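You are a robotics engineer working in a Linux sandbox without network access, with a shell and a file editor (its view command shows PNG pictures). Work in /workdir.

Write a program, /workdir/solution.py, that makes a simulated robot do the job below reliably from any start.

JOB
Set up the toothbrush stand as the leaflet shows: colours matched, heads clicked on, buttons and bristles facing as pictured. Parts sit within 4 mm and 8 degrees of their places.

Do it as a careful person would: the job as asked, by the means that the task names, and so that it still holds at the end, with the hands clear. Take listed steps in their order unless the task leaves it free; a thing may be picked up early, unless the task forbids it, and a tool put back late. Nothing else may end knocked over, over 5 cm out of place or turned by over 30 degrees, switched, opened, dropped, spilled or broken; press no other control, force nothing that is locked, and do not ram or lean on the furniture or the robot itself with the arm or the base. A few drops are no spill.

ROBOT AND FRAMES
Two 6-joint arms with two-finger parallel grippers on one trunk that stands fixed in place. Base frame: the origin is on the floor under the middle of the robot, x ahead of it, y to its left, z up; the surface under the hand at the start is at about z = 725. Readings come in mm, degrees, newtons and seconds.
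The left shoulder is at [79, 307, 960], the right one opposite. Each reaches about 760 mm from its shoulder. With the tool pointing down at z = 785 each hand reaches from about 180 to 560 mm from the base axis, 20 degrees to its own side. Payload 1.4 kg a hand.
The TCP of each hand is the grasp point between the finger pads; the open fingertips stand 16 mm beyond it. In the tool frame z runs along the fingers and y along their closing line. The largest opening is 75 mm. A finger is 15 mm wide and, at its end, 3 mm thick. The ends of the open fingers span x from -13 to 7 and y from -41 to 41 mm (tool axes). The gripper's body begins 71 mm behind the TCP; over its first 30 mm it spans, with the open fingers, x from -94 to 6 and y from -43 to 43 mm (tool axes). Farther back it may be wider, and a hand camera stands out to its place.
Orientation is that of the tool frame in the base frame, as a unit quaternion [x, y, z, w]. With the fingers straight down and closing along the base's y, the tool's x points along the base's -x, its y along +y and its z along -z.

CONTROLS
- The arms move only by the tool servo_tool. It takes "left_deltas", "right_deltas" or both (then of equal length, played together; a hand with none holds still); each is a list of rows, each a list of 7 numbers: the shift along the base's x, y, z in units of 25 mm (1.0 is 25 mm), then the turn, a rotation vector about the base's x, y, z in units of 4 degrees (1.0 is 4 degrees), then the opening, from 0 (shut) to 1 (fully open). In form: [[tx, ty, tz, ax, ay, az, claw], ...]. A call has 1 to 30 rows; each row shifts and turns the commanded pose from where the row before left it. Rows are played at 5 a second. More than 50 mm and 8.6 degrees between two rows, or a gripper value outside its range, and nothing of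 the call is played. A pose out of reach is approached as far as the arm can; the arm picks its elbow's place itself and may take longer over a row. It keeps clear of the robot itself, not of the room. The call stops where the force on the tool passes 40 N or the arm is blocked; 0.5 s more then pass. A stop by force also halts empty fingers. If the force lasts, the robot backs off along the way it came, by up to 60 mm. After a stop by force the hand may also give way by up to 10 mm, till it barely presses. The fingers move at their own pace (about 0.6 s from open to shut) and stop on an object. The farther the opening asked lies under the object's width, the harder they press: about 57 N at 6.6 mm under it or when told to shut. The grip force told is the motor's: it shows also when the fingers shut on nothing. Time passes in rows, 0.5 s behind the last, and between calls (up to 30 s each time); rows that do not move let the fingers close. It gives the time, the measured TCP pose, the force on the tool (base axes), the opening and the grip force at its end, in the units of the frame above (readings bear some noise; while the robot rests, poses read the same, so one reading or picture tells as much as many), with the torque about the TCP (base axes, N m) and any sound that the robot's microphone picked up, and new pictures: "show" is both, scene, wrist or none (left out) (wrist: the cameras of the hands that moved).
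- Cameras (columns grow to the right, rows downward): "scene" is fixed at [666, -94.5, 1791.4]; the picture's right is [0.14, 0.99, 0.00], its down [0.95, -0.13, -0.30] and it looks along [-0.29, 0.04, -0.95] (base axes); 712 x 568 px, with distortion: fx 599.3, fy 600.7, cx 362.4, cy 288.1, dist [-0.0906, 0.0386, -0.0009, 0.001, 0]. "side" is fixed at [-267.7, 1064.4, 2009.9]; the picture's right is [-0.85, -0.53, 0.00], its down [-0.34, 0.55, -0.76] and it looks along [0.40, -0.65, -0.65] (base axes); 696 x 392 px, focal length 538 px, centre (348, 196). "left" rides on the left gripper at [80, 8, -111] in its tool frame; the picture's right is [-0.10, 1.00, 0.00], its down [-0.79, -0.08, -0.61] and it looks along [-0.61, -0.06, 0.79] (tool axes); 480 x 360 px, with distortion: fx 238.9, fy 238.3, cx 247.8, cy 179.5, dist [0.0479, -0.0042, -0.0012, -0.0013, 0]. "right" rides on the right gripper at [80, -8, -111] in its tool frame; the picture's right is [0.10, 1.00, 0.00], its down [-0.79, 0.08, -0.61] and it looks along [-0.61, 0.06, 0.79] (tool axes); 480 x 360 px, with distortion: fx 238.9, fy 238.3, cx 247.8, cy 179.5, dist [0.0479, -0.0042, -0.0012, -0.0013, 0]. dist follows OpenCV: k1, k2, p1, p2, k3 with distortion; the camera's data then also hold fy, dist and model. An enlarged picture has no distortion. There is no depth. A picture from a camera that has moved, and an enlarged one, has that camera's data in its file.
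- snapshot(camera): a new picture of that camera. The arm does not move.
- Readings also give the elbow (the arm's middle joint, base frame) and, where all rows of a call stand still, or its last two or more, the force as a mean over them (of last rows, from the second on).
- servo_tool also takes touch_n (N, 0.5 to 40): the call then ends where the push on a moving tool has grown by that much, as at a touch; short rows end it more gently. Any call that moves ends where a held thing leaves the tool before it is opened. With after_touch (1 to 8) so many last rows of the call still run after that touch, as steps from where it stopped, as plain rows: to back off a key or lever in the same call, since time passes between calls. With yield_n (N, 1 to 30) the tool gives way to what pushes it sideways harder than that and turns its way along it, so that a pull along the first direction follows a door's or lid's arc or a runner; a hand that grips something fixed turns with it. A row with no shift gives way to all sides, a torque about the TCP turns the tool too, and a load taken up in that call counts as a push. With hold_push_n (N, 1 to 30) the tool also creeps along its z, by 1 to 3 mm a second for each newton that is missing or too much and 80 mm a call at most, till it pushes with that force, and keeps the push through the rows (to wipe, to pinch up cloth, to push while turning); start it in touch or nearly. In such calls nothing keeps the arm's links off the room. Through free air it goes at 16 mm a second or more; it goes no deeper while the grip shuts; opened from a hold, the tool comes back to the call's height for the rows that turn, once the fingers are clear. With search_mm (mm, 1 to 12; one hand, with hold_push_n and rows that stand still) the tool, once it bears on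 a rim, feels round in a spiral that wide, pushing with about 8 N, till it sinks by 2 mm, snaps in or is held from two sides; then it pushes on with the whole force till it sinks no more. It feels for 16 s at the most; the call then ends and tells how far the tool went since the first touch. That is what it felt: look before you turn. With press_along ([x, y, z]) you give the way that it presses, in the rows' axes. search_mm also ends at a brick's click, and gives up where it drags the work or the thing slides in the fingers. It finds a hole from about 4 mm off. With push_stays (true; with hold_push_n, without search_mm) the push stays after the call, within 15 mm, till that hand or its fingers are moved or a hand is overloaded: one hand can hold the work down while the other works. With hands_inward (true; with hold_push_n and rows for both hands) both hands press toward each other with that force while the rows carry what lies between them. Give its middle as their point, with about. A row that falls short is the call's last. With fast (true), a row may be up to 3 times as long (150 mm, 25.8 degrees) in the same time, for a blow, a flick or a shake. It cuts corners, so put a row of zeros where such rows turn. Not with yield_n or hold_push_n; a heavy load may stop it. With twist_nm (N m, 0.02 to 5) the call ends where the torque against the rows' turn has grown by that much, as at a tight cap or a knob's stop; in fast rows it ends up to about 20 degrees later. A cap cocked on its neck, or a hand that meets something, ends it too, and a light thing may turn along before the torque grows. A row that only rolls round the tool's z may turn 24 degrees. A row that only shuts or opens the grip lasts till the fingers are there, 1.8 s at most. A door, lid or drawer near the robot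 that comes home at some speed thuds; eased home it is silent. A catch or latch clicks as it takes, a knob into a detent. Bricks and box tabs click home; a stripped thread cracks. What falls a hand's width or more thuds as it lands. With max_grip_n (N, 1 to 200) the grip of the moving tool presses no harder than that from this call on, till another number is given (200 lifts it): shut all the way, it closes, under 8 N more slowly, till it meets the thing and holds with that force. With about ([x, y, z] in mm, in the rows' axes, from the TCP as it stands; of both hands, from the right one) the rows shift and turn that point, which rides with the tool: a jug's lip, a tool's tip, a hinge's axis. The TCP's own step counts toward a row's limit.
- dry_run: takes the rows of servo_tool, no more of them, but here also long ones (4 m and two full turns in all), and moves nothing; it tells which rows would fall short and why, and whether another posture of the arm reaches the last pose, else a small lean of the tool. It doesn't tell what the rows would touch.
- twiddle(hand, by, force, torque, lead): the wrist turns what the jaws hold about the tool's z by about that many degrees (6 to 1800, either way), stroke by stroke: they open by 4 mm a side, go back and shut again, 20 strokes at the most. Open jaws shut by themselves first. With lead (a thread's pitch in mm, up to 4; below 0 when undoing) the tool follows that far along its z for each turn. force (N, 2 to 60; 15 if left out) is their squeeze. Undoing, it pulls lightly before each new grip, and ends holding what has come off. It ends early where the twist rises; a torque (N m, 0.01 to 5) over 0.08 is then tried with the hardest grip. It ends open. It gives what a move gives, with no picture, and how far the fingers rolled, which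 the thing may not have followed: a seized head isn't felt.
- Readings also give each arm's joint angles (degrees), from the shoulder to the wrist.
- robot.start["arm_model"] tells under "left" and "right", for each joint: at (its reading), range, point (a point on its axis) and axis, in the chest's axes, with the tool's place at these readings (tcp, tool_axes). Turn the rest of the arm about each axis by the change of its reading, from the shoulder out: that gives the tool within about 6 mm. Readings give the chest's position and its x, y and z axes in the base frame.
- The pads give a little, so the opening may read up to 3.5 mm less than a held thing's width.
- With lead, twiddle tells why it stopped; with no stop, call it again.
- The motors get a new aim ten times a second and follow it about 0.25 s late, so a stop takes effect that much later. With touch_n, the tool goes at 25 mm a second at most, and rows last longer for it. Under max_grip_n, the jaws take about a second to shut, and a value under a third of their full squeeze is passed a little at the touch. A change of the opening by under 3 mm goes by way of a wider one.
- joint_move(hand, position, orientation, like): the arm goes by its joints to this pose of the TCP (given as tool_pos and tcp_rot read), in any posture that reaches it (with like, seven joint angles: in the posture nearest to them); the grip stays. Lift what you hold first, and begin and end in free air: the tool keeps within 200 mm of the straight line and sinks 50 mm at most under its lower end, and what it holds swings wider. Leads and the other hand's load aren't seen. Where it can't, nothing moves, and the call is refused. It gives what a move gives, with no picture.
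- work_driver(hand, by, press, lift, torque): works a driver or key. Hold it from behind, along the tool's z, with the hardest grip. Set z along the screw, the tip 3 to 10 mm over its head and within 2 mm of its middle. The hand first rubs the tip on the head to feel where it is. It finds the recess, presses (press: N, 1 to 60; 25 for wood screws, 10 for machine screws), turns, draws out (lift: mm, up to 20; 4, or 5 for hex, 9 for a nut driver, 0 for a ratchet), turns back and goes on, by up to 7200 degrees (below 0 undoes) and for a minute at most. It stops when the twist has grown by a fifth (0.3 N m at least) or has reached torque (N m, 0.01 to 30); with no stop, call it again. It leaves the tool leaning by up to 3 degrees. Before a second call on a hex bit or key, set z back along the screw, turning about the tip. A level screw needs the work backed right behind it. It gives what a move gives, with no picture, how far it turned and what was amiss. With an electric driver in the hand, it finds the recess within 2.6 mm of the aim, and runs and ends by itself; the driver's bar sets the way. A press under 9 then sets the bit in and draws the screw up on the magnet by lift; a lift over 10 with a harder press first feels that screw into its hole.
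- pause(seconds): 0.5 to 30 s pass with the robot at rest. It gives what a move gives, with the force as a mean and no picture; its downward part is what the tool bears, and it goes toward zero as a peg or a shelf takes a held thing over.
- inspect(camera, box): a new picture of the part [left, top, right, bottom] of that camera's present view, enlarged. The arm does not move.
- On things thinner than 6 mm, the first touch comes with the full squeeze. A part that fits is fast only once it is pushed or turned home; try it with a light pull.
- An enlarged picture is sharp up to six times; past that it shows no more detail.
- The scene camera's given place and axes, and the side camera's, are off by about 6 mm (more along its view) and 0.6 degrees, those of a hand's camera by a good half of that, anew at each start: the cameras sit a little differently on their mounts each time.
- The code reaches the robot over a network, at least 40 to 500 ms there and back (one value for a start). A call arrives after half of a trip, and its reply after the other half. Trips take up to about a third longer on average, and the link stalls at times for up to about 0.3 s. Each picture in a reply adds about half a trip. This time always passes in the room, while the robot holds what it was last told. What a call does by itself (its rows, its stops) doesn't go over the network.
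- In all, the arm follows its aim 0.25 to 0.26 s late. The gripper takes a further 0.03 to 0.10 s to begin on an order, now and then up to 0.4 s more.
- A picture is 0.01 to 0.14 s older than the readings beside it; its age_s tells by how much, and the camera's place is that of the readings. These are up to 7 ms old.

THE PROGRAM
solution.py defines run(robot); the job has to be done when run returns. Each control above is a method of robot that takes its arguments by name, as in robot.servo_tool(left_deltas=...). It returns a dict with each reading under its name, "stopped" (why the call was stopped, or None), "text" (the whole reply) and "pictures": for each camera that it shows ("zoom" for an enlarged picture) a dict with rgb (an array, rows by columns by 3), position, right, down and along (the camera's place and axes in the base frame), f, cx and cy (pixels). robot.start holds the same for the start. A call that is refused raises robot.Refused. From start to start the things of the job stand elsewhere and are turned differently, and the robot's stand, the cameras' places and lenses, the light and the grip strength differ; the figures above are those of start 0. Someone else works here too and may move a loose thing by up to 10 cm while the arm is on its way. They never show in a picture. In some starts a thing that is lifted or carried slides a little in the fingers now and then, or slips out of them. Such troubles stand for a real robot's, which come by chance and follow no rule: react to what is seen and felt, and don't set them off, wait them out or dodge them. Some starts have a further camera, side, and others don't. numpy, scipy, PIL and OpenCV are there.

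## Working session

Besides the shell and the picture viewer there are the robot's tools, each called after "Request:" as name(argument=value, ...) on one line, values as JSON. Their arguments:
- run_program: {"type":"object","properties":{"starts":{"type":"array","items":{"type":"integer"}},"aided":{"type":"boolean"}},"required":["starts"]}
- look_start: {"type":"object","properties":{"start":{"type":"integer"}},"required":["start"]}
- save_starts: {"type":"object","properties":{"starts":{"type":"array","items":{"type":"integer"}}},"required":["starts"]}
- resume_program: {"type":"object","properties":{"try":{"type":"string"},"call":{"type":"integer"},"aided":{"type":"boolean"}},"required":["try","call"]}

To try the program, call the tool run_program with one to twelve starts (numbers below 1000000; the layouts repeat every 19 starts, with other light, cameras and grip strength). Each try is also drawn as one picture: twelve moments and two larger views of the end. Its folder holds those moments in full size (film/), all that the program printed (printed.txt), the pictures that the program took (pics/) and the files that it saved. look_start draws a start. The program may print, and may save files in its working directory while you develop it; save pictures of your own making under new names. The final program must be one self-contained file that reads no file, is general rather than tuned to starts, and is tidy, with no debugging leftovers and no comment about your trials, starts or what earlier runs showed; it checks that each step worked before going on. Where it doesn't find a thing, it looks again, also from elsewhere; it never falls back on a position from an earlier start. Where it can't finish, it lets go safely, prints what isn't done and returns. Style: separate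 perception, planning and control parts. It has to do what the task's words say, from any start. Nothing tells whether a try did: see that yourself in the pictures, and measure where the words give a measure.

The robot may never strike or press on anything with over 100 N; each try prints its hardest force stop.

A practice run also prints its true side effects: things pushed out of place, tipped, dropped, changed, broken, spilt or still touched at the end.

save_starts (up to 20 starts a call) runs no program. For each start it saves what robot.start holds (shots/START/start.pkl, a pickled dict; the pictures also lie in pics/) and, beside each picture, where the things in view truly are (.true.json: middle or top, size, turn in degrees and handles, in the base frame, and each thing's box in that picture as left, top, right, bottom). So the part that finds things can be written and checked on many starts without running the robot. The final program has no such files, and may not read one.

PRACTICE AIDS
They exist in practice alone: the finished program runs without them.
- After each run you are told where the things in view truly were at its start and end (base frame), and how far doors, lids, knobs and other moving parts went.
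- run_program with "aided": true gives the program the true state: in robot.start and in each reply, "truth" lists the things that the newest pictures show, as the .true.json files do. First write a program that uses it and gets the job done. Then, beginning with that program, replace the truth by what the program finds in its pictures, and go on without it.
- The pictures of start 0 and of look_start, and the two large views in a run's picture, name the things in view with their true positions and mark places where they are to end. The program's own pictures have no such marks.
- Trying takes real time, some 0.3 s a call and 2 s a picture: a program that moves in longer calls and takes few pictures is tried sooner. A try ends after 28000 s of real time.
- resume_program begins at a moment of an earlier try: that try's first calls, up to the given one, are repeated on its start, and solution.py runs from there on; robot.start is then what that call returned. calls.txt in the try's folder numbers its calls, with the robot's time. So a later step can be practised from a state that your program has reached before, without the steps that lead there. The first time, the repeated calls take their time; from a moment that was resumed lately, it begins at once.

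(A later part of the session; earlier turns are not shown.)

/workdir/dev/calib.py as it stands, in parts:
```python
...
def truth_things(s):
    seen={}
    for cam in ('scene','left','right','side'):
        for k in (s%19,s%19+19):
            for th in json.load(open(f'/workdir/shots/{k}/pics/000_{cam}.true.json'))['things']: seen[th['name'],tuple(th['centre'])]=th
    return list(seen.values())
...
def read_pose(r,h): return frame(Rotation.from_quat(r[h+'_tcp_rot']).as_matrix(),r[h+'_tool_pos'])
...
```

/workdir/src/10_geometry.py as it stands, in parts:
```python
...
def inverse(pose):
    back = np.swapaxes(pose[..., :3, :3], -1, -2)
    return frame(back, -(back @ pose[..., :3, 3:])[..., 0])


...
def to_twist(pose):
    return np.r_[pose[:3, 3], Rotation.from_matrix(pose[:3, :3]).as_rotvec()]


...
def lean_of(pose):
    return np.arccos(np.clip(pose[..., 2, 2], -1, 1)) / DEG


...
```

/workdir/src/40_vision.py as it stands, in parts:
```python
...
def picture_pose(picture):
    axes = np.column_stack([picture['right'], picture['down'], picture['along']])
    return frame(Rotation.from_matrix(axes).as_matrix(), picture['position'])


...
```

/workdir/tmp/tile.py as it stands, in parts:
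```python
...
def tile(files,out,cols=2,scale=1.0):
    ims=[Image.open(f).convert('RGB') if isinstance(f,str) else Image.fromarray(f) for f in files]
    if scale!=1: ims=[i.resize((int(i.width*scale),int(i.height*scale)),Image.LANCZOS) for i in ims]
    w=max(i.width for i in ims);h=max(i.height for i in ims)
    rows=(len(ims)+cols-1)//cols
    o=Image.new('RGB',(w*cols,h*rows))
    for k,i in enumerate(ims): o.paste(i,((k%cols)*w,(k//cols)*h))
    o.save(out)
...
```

```bash
cd /workdir && cat dev/load.py dev/calib.py dev/ctl.py; cat tmp/tile.py; cat solution.py
```

```text
import os; os.environ['OMP_NUM_THREADS']=os.environ['OPENBLAS_NUM_THREADS']='1'
import glob,sys,types,os
sys.path.insert(0,'/workdir/tmp')
def source(): return ''.join(open(f).read() for f in sorted(glob.glob('/workdir/src/*.py')))
S=types.ModuleType('S'); sys.modules['S']=S
for f in sorted(glob.glob('/workdir/src/*.py')): exec(compile(open(f).read(),f,'exec'),S.__dict__)
globals().update({k:v for k,v in S.__dict__.items() if not k.startswith('__')})
import pickle,json
from PIL import Image
from tile import tile
np.set_printoptions(precision=2,suppress=True,linewidth=200)
def overlay(view,items,k=2):
    "items: (match,pose)"
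    im=cv2.resize(view.rgb.astype('u1'),None,fx=k,fy=k,interpolation=cv2.INTER_CUBIC)
    for m,pose in items:
        if not m.count: continue
        px=view.project(apply(pose,m.outline.points))
        for p,f in zip(px,m.found):
            cv2.circle(im,tuple(int(v) for v in ((p+.5)*k-.5)*16),12,(0,255,255) if f else (255,0,0),-1,cv2.LINE_AA,4)
    return im
SHOW=dict(wood=(200,160,110),green=(0,200,0),orange=(255,100,0),purple=(160,0,220),yellow=(255,255,0),teal=(0,160,160),blue=(0,0,255),white=(255,255,255),sky=(130,200,255),slate=(80,80,120),black=(20,20,20))
def classes(v): return (sum(v.share[c][...,None]*np.float32(k) for c,k in SHOW.items())+(1-sum(v.share[c] for c in SHOW))[...,None]*np.float32((255,0,130))).astype('u1')
from load import *
def truth_things(s):
    seen={}
    for cam in ('scene','left','right','side'):
        for k in (s%19,s%19+19):
            for th in json.load(open(f'/workdir/shots/{k}/pics/000_{cam}.true.json'))['things']: seen[th['name'],tuple(th['centre'])]=th
    return list(seen.values())
def tpose(t): return shift(t['centre'][0],t['centre'][1],t['foot_top_z'][0])@turn('z',t['yaw'])
def nodes_from_truth(T):
    out=[]; holder=[tpose(t) for t in T if t['name']=='handle holder'][0]
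    for t in T:
        n=t['name']; P=tpose(t)
        if n=='toothbrush handle':
            c={1:'green',0:'purple',-1:'orange'}[round((inverse(holder)@P)[0,3]/65)]; out.append(Node('handle '+c,P,None,handle_solids(c)))
        elif n=='marker ring': out.append(Node('ring',P,None,ring_solids('green')))
        elif n=='brush head': out.append(Node('head',P@shift(y=2.5),None,head_solids()))
        elif n!='leaflet':
            k={'toothbrush stand':'stand','handle holder':'holder','brush head rack':'rack','toothpaste dispenser':'dispenser','rinsing beaker':'beaker'}[n]
            out.append(Node(k,P,None,getattr(S,k+'_solids')()))
    order=['stand','rack','beaker','handle','holder','dispenser','ring','head']
    return sorted(out,key=lambda n:order.index(n.name.split()[0]))
def read_pose(r,h): return frame(Rotation.from_quat(r[h+'_tcp_rot']).as_matrix(),r[h+'_tool_pos'])
def grip_solids(r,h,pic):
    M=inverse(picture_pose(pic))@read_pose(r,h); w=r[h+'_width']/2
    return [(s,M) for s in gripper_solids()]+[(s,M@shift(y=k*w)) for k in (1,-1) for s in finger_solids(k)]
def fit_picture(view,pic,things,extra,dev=(8,8,3,3),passes=2,odev=(.35,.15,.1,.35)):
    b=Belief(); cam=b.add(Node('cam',picture_pose(pic)),spread(*dev))
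    out=[]
    for ps in range(passes):
        ns=[Node(t.name,t.local,None,t.solids) for t in things]
        if ps:
            b=Belief(); cam=b.add(Node('cam',cam.local),spread(2,2,.7,.7))
        for n in ns: b.add(n,spread(*odev))
        out=[]
        back=inverse(cam.pose)
        cnt=[len(Outline(view,n.solids,back@n.pose,extra))*(.3 if n.name in('head','holder','ring') else 1) for n in ns]
        for i in np.argsort(cnt)[::-1]:
            n,t=ns[i],things[i]
            if not cnt[i]: continue
            back=inverse(cam.pose); oth=extra+[(s,back@o.pose) for o in ns if o is not n for s in o.solids]
            pose,J=b.relative(n,cam); C=J@b.covariance@J.T
            m=Match(view,n.solids,pose,C,oth)
            if n.name=='ring' and m.count and not getattr(t,'sure',0):
                ms={c:Match(view,ring_solids(c),pose,C,oth) for c in COLOURS}; c=max(ms,key=lambda c:ms[c].support); m=ms[c]
                if m.support>.8: t.solids=n.solids=ring_solids(c); t.sure=1
            if m.count and m.support>.55 and m.surprise<25: b.update(J,m.information,m.pull)
            if m.count: out.append((n,m,pose@from_twist(m.twist)))
    return b,cam,out
if __name__=='__main__':
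    s=int(sys.argv[2]); D=pickle.load(open(f'/workdir/runs/{sys.argv[1]}_start{s}/data.pkl','rb')); things=nodes_from_truth(truth_things(s)); ims=[]
    import time
    for sh in D['shots']:
        if sh['name'] not in sys.argv[3:]: continue
        h='left' if sh['name'][0]=='l' or sh['name'].endswith('left') else 'right'
        st=pickle.load(open(f'/workdir/shots/{s}/start.pkl','rb'))
        wood=wood_colour([st['pictures'][h]]+[x['pic'] for x in D['shots'] if x['name'].endswith(h) or x['name'][0]==h[0]])
        t=time.time(); v=View(sh['pic'],None,wood); t1=time.time(); b,cam,out=fit_picture(v,sh['pic'],things,grip_solids(sh['read'],h,sh['pic']))
        d,w=gap_between(picture_pose(sh['pic']),cam.pose)
        print(sh['name'],f'{t1-t:.2f} {time.time()-t1:.2f}s',d,w,[(n.name,m.count,round(float(m.support),2),int(m.surprise)) for n,m,p in out])
        ims.append(overlay(v,[(m,p) for n,m,p in out]))
    tile(ims,'/workdir/tmp/a.png',2)
import numpy as np, pickle, time
from scipy.spatial.transform import Rotation as Ro
from PIL import Image
from kin import *
np.set_printoptions(precision=1,suppress=True,linewidth=200)
class Ctl:
    def __init__(s,robot):
        s.r=robot; s.last=robot.start; s.log=[]
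        s.p={h:np.array(s.last[h+'_tool_pos'],float) for h in BASE}
        s.R={h:Ro.from_quat(s.last[h+'_tcp_rot']).as_matrix() for h in BASE}
        s.g={h:min(1,s.last[h+'_width']/75) for h in BASE}
        s.shots=[]
    def pose(s,h): return np.array(s.last[h+'_tool_pos']),Ro.from_quat(s.last[h+'_tcp_rot']).as_matrix()
    def rows(s,h,p,R,g,mm,deg,n=None):
        p=s.p[h] if p is None else np.array(p,float); R=s.R[h] if R is None else R
        if g is not None: s.g[h]=g
        d=p-s.p[h]; w=np.degrees(Ro.from_matrix(R@s.R[h].T).as_rotvec())
        n=n or max(1,int(np.ceil(max(np.linalg.norm(d)/mm,np.linalg.norm(w)/deg))))
        s.p[h]=p; s.R[h]=R
        return [[*map(float,d/n/25),*map(float,w/n/4),float(s.g[h])]]*n
    def go(s,h,p=None,R=None,g=None,mm=40,deg=8,tail=0,tag='',**k):
        rows=s.rows(h,p,R,g,mm,deg)+[[0]*6+[float(s.g[h])]]*tail
        for i in range(0,len(rows),30):
            r=s.r.servo_tool(**{h+'_deltas':rows[i:i+30]},**k); s.last=r
            if r['stopped']: break
        pm,Rm=s.pose(h)
        extra=[l for l in r['text'].split('\n') if l.split(':')[0] not in s.r.start and 'allow' not in l and 'mean force' not in l]
        print(f"{r['clock']:.0f}s {tag} {h} cmd",s.p[h],'err',pm-s.p[h],np.degrees(Ro.from_matrix(Rm@s.R[h].T).as_rotvec()),'F',r[h+'_force'],'w',r[h+'_width'],r[h+'_gripper_force'],r['stopped'] or '',extra or '')
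        if r['stopped']: s.p[h],s.R[h]=pm,Rm
        s.log.append((h,s.p[h],s.R[h],{a:b for a,b in r.items() if a!='pictures'}))
        return r
    def keep(s,name,pic,r=None):
        s.shots.append(dict(name=name,pic=pic,read={a:b for a,b in s.last.items() if a!='pictures'},truth=(r or {}).get('truth')))
        Image.fromarray(pic['rgb']).save(name+'.png'); return pic
    def snap(s,cam,name):
        r=s.r.snapshot(camera=cam); return s.keep(name,r['pictures'][cam],r)
    def zoom(s,cam,box,name):
        r=s.r.inspect(camera=cam,box=[int(b) for b in box]); return s.keep(name,r['pictures']['zoom'],r)
    def save(s): pickle.dump(dict(shots=s.shots,log=s.log),open('data.pkl','wb'))
    def cam(s,h):
        p,R=s.pose(h); st=s.r.start; p0=np.array(st[h+'_tool_pos']); R0=Ro.from_quat(st[h+'_tcp_rot']).as_matrix(); c=dict(st['pictures'][h])
        c['position']=p+R@R0.T@(c['position']-p0)
        for k in ('right','down','along'): c[k]=R@R0.T@c[k]
        return c
    def at(s,cam,X,rad,name):
        c=s.cam(cam) if cam in BASE else s.r.start['pictures'][cam]
        u,z=project(c,X); w=rad*c['f']/z; H,W=c['rgb'].shape[:2]
        return s.zoom(cam,[max(0,u[0]-w*W/H),max(0,u[1]-w),min(W,u[0]+w*W/H),min(H,u[1]+w)],name)
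def project(c,X):
    Y=(np.asarray(X,float)-c['position'])@np.array([c['right'],c['down'],c['along']]).T
    x=Y[...,0]/Y[...,2];y=Y[...,1]/Y[...,2]
    if 'dist' in c:
        k1,k2,p1,p2,k3=c['dist'];r=x*x+y*y;f=1+k1*r+k2*r*r
        x,y=x*f+2*p1*x*y+p2*(r+2*x*x),y*f+p1*(r+2*y*y)+2*p2*x*y
    return np.stack([c['f']*x+c['cx'],c.get('fy',c['f'])*y+c['cy']],-1),Y[...,2]
import sys, numpy as np
from PIL import Image
def tile(files,out,cols=2,scale=1.0):
    ims=[Image.open(f).convert('RGB') if isinstance(f,str) else Image.fromarray(f) for f in files]
    if scale!=1: ims=[i.resize((int(i.width*scale),int(i.height*scale)),Image.LANCZOS) for i in ims]
    w=max(i.width for i in ims);h=max(i.height for i in ims)
    rows=(len(ims)+cols-1)//cols
    o=Image.new('RGB',(w*cols,h*rows))
    for k,i in enumerate(ims): o.paste(i,((k%cols)*w,(k//cols)*h))
    o.save(out)
if __name__=='__main__':
    tile(sys.argv[4:],sys.argv[1],int(sys.argv[2]),float(sys.argv[3]))
import sys; sys.path.insert(0,'/workdir/dev')
from ctl import *
def run(robot):
    c=Ctl(robot)
    try: job(c)
    finally: c.save()
def job(c):
    P=np.array([430.,-50,960]); d=np.array([np.cos(np.radians(-55)),np.sin(np.radians(-55)),0])
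    c.go('right',P,tool(35,0),1.,tail=1)
    c.go('left',P-180*d+[0,0,70],tool(-55,75),1.,tail=1)
    for i,(az,g) in enumerate([(35,0),(35,1),(-10,1),(-55,1),(-55,.3),(80,.3),(125,.3),(125,1)]):
        c.go('right',P,tool(az,0),g,tail=2)
        c.keep(f'g{i}r',c.r.snapshot(camera='right')['pictures']['right']) if i in (0,1,4) else 0
        c.at('left',P+[0,0,45]+20*np.array([np.cos(np.radians(az)),np.sin(np.radians(az)),0]),85,f'g{i}')
        if i in (0,4): c.at('left',P+[0,0,0],40,f'g{i}z')
    c.go('left',[300,300,1000],tool(0,20),1.)
    Q=np.array([400.,-110,860]); R=tool(30,15)
    c.go('right',Q+[0,0,60],R,1.); c.go('right',Q,R,1.,tail=2)
    for i,o in enumerate([(0,0,0),(4,0,0),(8,0,0),(4,0,0),(0,0,0),(-4,0,0),(0,0,0),(0,4,0),(0,8,0),(0,4,0),(0,0,0),(0,-4,0),(0,0,0),(0,0,4),(0,0,8),(0,0,4),(0,0,0),(0,0,-4)]):
        c.go('right',Q+o,R,1.,tail=2,mm=2)
        c.zoom('right',[100,0,380,210],f'm{i}')
    for i,w in enumerate([(3,0,0),(0,0,0),(0,3,0),(0,0,0),(0,0,3),(0,0,0)]):
        c.go('right',Q,Ro.from_rotvec(np.radians(w)).as_matrix()@R,1.,tail=2,deg=1)
        c.zoom('right',[100,0,380,210],f'n{i}')
```

View /workdir/start0/pics/000_scene.png

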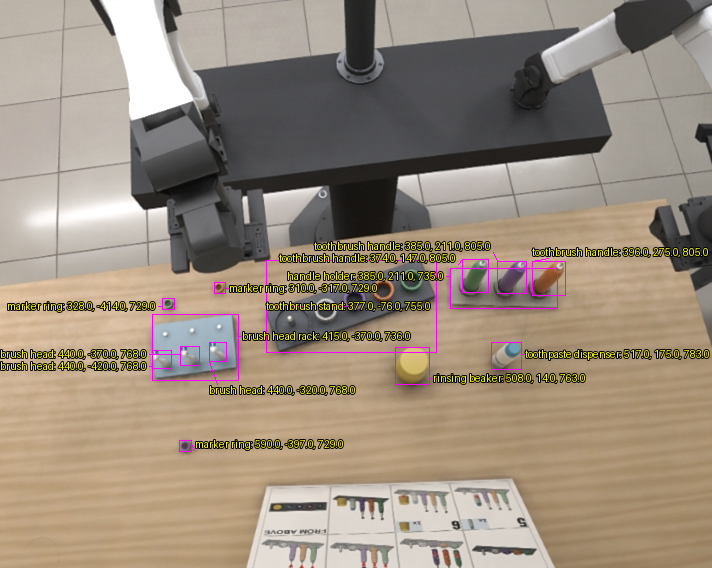

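View /workdir/tmp/p0.png

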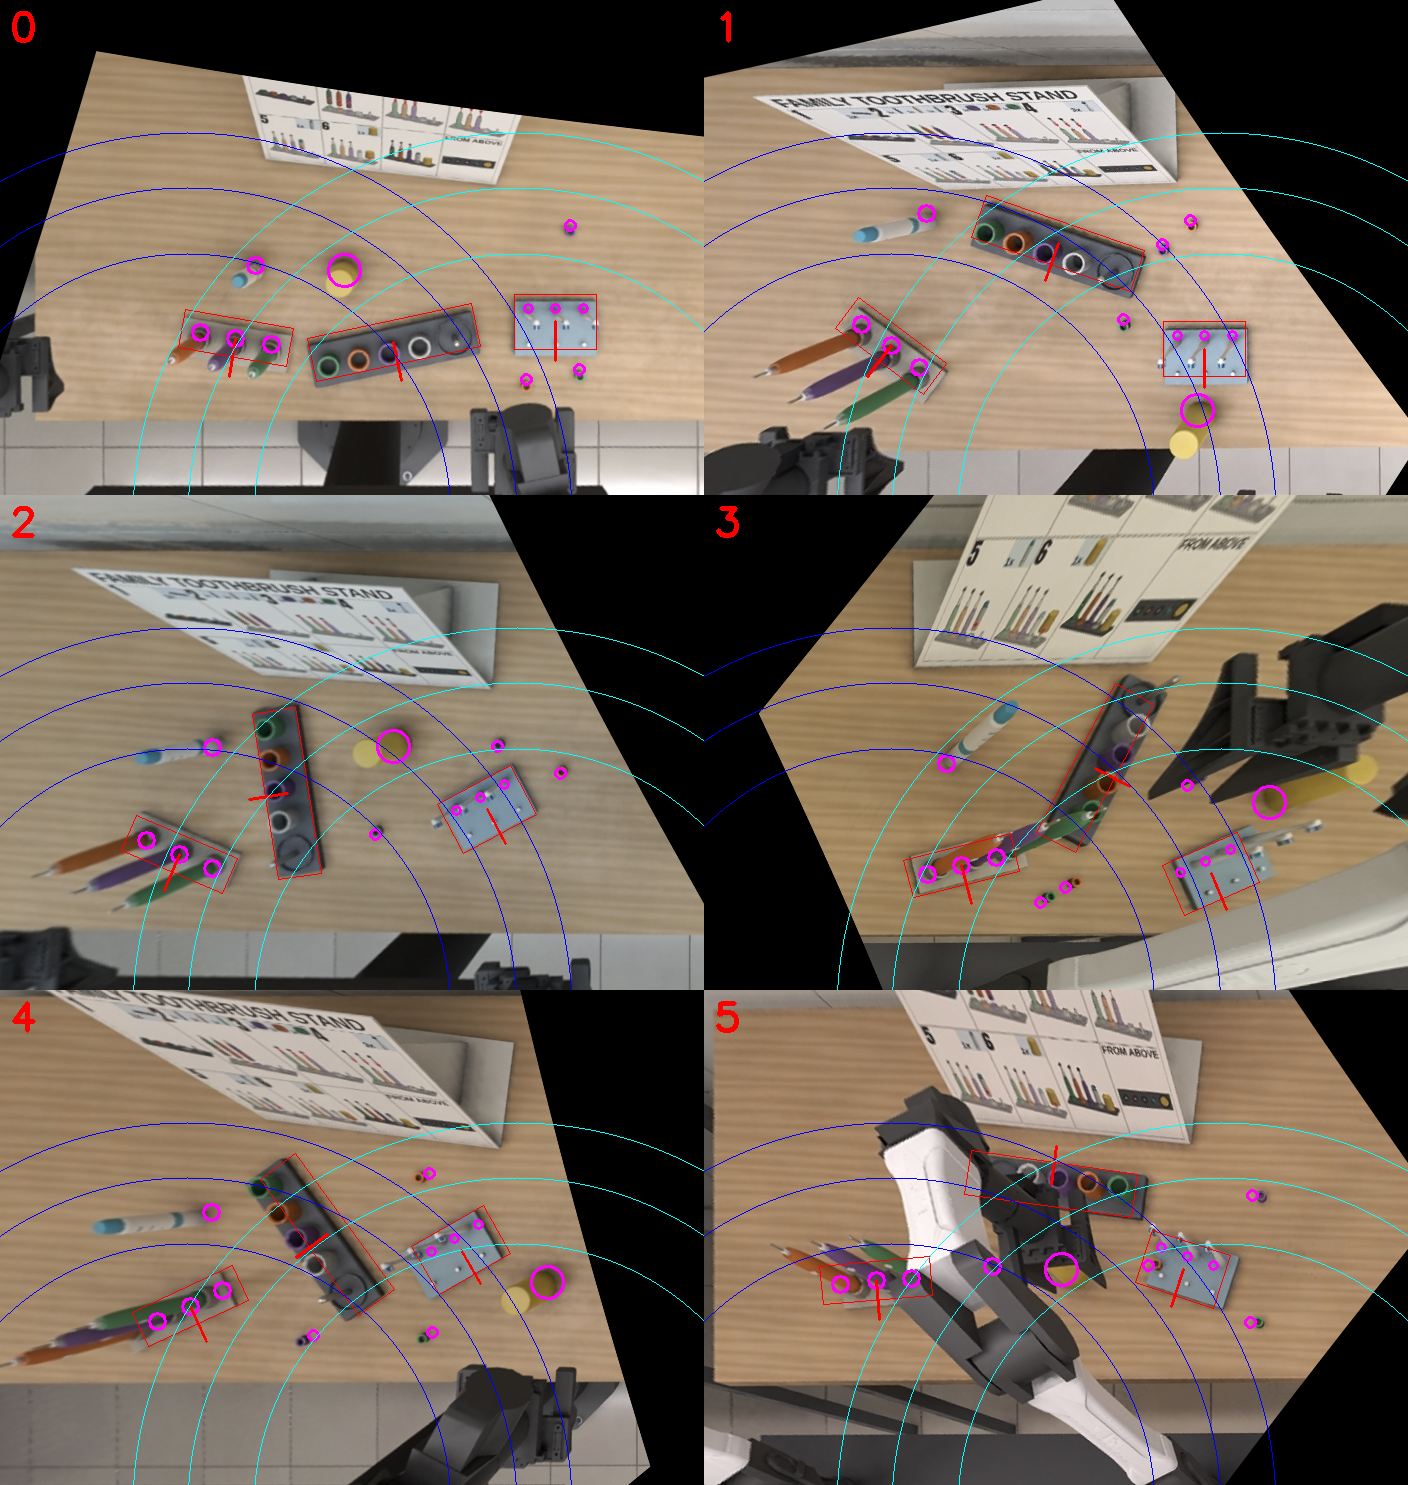

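```bash
cd /workdir && python3 - <<'E'
import sys; sys.path.insert(0,'dev')
from calib import *
for s in range(19):
    T=truth_things(s)
    print(s,' | '.join(f"{t['name'].split()[-1][:5]} {t['centre'][0]},{t['centre'][1]},{t['yaw']}"+(f" z{t['foot_top_z'][0]}" if 'ring' in t['name'] else '') for t in T if t['name'] not in('toothbrush handle','brush head')))
print(json.load(open('shots/0/pics/000_scene.true.json'))['things'][:3])
E
```

```text
0 stand 377.0,-76.0,-78.0 | ring 328.0,-414.0,-177.0 z725.0 | ring 310.0,-317.0,138.0 z725.0 | ring 590.0,-397.0,-113.0 z725.0 | dispe 517.0,175.0,-85.0 | beake 508.0,14.0,-155.0 | holde 385.0,211.0,-100.0 | rack 415.0,-370.0,-90.0
1 stand 557.0,-4.0,-109.0 | ring 420.0,-122.0,-43.0 z725.0 | ring 600.0,-245.0,29.0 z725.0 | ring 556.0,-193.0,-3.0 z725.0 | dispe 611.0,235.0,-98.0 | beake 253.0,-257.0,86.0 | holde 371.0,300.0,-127.0 | rack 365.0,-270.0,-90.0
2 stand 457.0,118.0,-171.0 | ring 383.0,-42.0,95.0 z725.0 | ring 494.0,-379.0,-23.0 z725.0 | ring 542.0,-265.0,-176.0 z725.0 | dispe 541.0,254.0,-72.0 | beake 542.0,-75.0,-144.0 | holde 346.0,314.0,-113.0 | rack 428.0,-246.0,-62.0
3 stand 503.0,-71.0,-28.0 | ring 260.0,28.0,-34.0 z725.0 | ring 286.0,-18.0,77.0 z725.0 | ring 472.0,-239.0,-39.0 z725.0 | dispe 511.0,199.0,-59.0 | beake 441.0,-389.0,-13.0 | rack 311.0,-282.0,-66.0 | holde 326.0,171.0,-76.0
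4 stand 555.0,45.0,-144.0 | ring 377.0,-146.0,164.0 z725.0 | ring 666.0,-141.0,109.0 z725.0 | ring 372.0,70.0,-68.0 z725.0 | dispe 595.0,256.0,-64.0 | beake 468.0,-356.0,-6.0 | holde 425.0,294.0,-65.0 | rack 527.0,-199.0,-60.0 | stand 555.0,44.0,-144.0 | ring 377.0,-147.0,164.0 z725.0 | ring 373.0,70.0,-68.0 z725.0 | rack 527.0,-200.0,-60.0
5 stand 647.0,9.0,82.0 | ring 396.0,-353.0,82.0 z725.0 | ring 500.0,-168.0,7.0 z733.0 | ring 627.0,-357.0,-150.0 z725.0 | dispe 497.0,116.0,-100.0 | beake 492.0,-10.0,58.0 | rack 492.0,-231.0,-108.0 | holde 471.0,327.0,-85.0
6 stand 466.0,-72.0,-88.0 | ring 401.0,-273.0,-118.0 z725.0 | ring 376.0,-52.0,-46.0 z725.0 | ring 229.0,-366.0,147.0 z733.0 | dispe 500.0,224.0,-102.0 | beake 517.0,-418.0,-109.0 | rack 280.0,-328.0,-103.0 | holde 358.0,200.0,-125.0 | leafl 686.0,18.0,-85.0 | leafl 686.0,19.0,-85.0
7 stand 548.0,-15.0,-13.0 | ring 542.0,-360.0,139.0 z725.0 | ring 348.0,-273.0,151.0 z725.0 | ring 332.0,-407.0,139.0 z725.0 | dispe 556.0,143.0,-124.0 | beake 637.0,-245.0,-31.0 | rack 485.0,-206.0,-75.0 | holde 491.0,286.0,-64.0
8 stand 593.0,-84.0,18.0 | ring 379.0,-220.0,-170.0 z725.0 | ring 718.0,-294.0,53.0 z725.0 | ring 369.0,-14.0,100.0 z725.0 | dispe 623.0,185.0,-85.0 | beake 678.0,-233.0,-4.0 | holde 436.0,178.0,-116.0 | rack 534.0,-314.0,-97.0
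9 stand 698.0,47.0,-101.0 | ring 508.0,-98.0,-161.0 z725.0 | ring 669.0,-311.0,-106.0 z725.0 | ring 379.0,22.0,-122.0 z725.0 | dispe 696.0,262.0,-69.0 | beake 493.0,25.0,131.0 | rack 479.0,-236.0,-108.0 | holde 527.0,219.0,-61.0
10 stand 405.0,-48.0,-22.0 | ring 456.0,-432.0,63.0 z725.0 | ring 385.0,-189.0,-85.0 z725.0 | ring 255.0,-344.0,138.0 z725.0 | dispe 428.0,146.0,-130.0 | beake 522.0,-350.0,-93.0 | rack 369.0,-324.0,-92.0 | holde 319.0,189.0,-108.0 | leafl 735.0,-174.0,-86.0
11 stand 529.0,80.0,7.0 | ring 387.0,-231.0,35.0 z725.0 | ring 662.0,-398.0,6.0 z725.0 | ring 575.0,-346.0,54.0 z725.0 | dispe 490.0,297.0,-88.0 | beake 482.0,-69.0,165.0 | holde 374.0,291.0,-79.0 | rack 523.0,-206.0,-81.0
12 stand 492.0,-55.0,-95.0 | ring 249.0,-82.0,-6.0 z725.0 | ring 313.0,-407.0,49.0 z725.0 | ring 390.0,0.0,87.0 z725.0 | dispe 480.0,166.0,-122.0 | beake 502.0,-325.0,122.0 | rack 278.0,-235.0,-96.0 | holde 290.0,197.0,-84.0
13 stand 584.0,122.0,122.0 | ring 353.0,7.0,84.0 z725.0 | ring 696.0,-97.0,-164.0 z725.0 | ring 418.0,-195.0,57.0 z733.0 | dispe 509.0,415.0,-127.0 | beake 402.0,159.0,-72.0 | holde 357.0,331.0,-106.0 | rack 458.0,-163.0,-94.0
14 stand 603.0,3.0,15.0 | ring 525.0,-407.0,-18.0 z725.0 | ring 768.0,-346.0,80.0 z725.0 | ring 556.0,-366.0,102.0 z725.0 | dispe 564.0,234.0,-67.0 | beake 642.0,-213.0,-41.0 | holde 437.0,261.0,-95.0 | rack 464.0,-236.0,-74.0
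15 stand 440.0,-96.0,-76.0 | ring 281.0,-247.0,56.0 z725.0 | ring 535.0,-474.0,29.0 z725.0 | ring 550.0,-94.0,98.0 z725.0 | dispe 668.0,162.0,-52.0 | beake 598.0,-366.0,63.0 | holde 320.0,193.0,-86.0 | rack 411.0,-356.0,-103.0
16 stand 594.0,-16.0,-178.0 | ring 388.0,-78.0,170.0 z725.0 | ring 581.0,-312.0,-90.0 z725.0 | ring 372.0,0.0,-8.0 z725.0 | dispe 601.0,67.0,-128.0 | beake 409.0,-468.0,-50.0 | holde 450.0,222.0,-130.0 | rack 492.0,-295.0,-99.0
17 stand 417.0,-141.0,-98.0 | ring 548.0,-266.0,-164.0 z725.0 | ring 581.0,-400.0,159.0 z725.0 | ring 461.0,-452.0,171.0 z725.0 | dispe 527.0,11.0,-125.0 | beake 278.0,-262.0,80.0 | holde 379.0,195.0,-105.0 | rack 358.0,-438.0,-93.0
18 stand 491.0,9.0,5.0 | ring 244.0,-94.0,-173.0 z725.0 | ring 333.0,-402.0,-99.0 z725.0 | ring 620.0,-160.0,62.0 z725.0 | dispe 471.0,144.0,-109.0 | beake 305.0,-238.0,-60.0 | holde 414.0,283.0,-88.0 | rack 430.0,-316.0,-101.0 | leafl 762.0,-23.0,-90.0
[{'name': 'toothbrush stand', 'centre': [377.0, -76.0, 755.0], 'size': [305.0, 80.0, 60.0], 'yaw': -78.0, 'tilt': 0, 'foot_top_z': [725.0, 785.0], 'box': [266, 260, 436, 352]}, {'name': 'toothbrush handle', 'centre': [374.0, 147.0, 805.0], 'size': [27.0, 27.0, 148.0], 'yaw': -100.0, 'tilt': 0, 'foot_top_z': [731.0, 879.0], 'box': [462, 259, 488, 292]}, {'name': 'marker ring', 'centre': [328.0, -414.0, 729.0], 'size': [18.0, 18.0, 8.0], 'yaw': -177.0, 'tilt': 0, 'foot_top_z': [725.0, 733.0], 'box': [162, 298, 174, 309]}]
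```

```bash
cd /workdir && python3 - <<'E'
import sys; sys.path.insert(0,'dev')
from calib import *
D=pickle.load(open('runs/008_start4/data.pkl','rb'))
ims=[]
for sh in D['shots']:
    h=sh['name'].split('_')[1]
    if h=='scene': continue
    P=read_pose(sh['read'],h); print(sh['name'],P[:3,3],P[:3,2],P[:3,1],sh['read'][h+'_width'])
    ims.append(sh['pic']['rgb'])
tile(ims[:12],'tmp/a.png',4,0.7)
M={h:[] for h in HANDS}; Z=[]
for s in range(38):
    st=pickle.load(open(f'shots/{s}/start.pkl','rb'))
    for h in HANDS:
        P=read_pose(st,h); M[h].append(to_twist(inverse(P)@picture_pose(st['pictures'][h]))); Z.append(np.r_[P[:3,3]*(1,1 if h=='left' else -1,1),lean_of(P),st[h+'_width']])
for h in HANDS: print(h,np.mean(M[h],0),np.std(M[h],0)*[1,1,1,57,57,57])
print(np.min(Z,0),np.max(Z,0))
E
```

```text
p0_right [ 321.  -299.7 1018.8] [ 0.34  0.01 -0.94] [-0.    1.    0.01] 75.3
p0_left [ 320.9  299.3 1019.7] [ 0.34  0.   -0.94] [-0.  1.  0.] 75.2
p1_right [ 409.3 -299.9  950.3] [ 0.    0.01 -1.  ] [-0.94  0.34 -0.  ] 75.3
p1_left [ 288.6  140.2 1020.4] [ 0.28 -0.19 -0.94] [0.57 0.82 0.  ] 75.2
p2_right [388.8 -70.7 960.4] [ 0.18  0.01 -0.98] [0.   1.   0.01] 75.3
p2_left [408.  298.6 950.6] [ 0. -0. -1.] [0.94 0.34 0.  ] 75.2
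p3_right [ 377.9 -386.2 1000.6] [ 0.42  0.03 -0.91] [-0.08  1.   -0.  ] 75.3
p3_left [387.5  69.1 961.4] [ 0.18 -0.   -0.98] [-0.  1. -0.] 75.2
p4_right [ 483.6 -147.9  983.3] [ 0.26  0.43 -0.86] [-0.86  0.5  -0.  ] 75.3
p4_left [ 376.9  386.7 1000. ] [ 0.42 -0.03 -0.91] [0.08 1.   0.  ] 75.2
p5_right [ 456.9 -263.9  950.3] [ 0.01  0.   -1.  ] [0.08 1.   0.  ] 75.3
p5_left [481.2 146.5 980.6] [ 0.25 -0.43 -0.87] [0.86 0.5  0.  ] 75.2
p6_right [511.9 -87.9 976.1] [ 0.58  0.27 -0.77] [-0.42  0.91  0.  ] 75.3
p6_left [457.7 264.6 950.3] [-0.   -0.01 -1.  ] [-0.08  1.   -0.01] 75.2
p7_right [ 320.4 -298.9 1019.6] [ 0.35 -0.   -0.94] [ 0.  1. -0.] 75.3
p7_left [512.1  87.1 978.3] [ 0.58 -0.27 -0.77] [ 0.42  0.91 -0.  ] 75.2
p8_right [ 290.2 -138.  1019.1] [ 0.28  0.2  -0.94] [-0.57  0.82  0.  ] 75.3
p8_left [ 321.6  298.8 1021. ] [ 0.35  0.   -0.94] [-0.  1.  0.] 75.2
left [  80.23    8.01 -111.46   -0.5    -0.55    1.6 ] [0.54 0.54 0.35 0.08 0.08 0.08]
right [  80.37   -7.97 -110.72   -0.53   -0.48    1.42] [0.38 0.32 0.23 0.06 0.07 0.06]
[220.4   12.   943.1  179.06  74.7 ] [ 380.3   611.5  1022.5   179.89   75.4 ]
```

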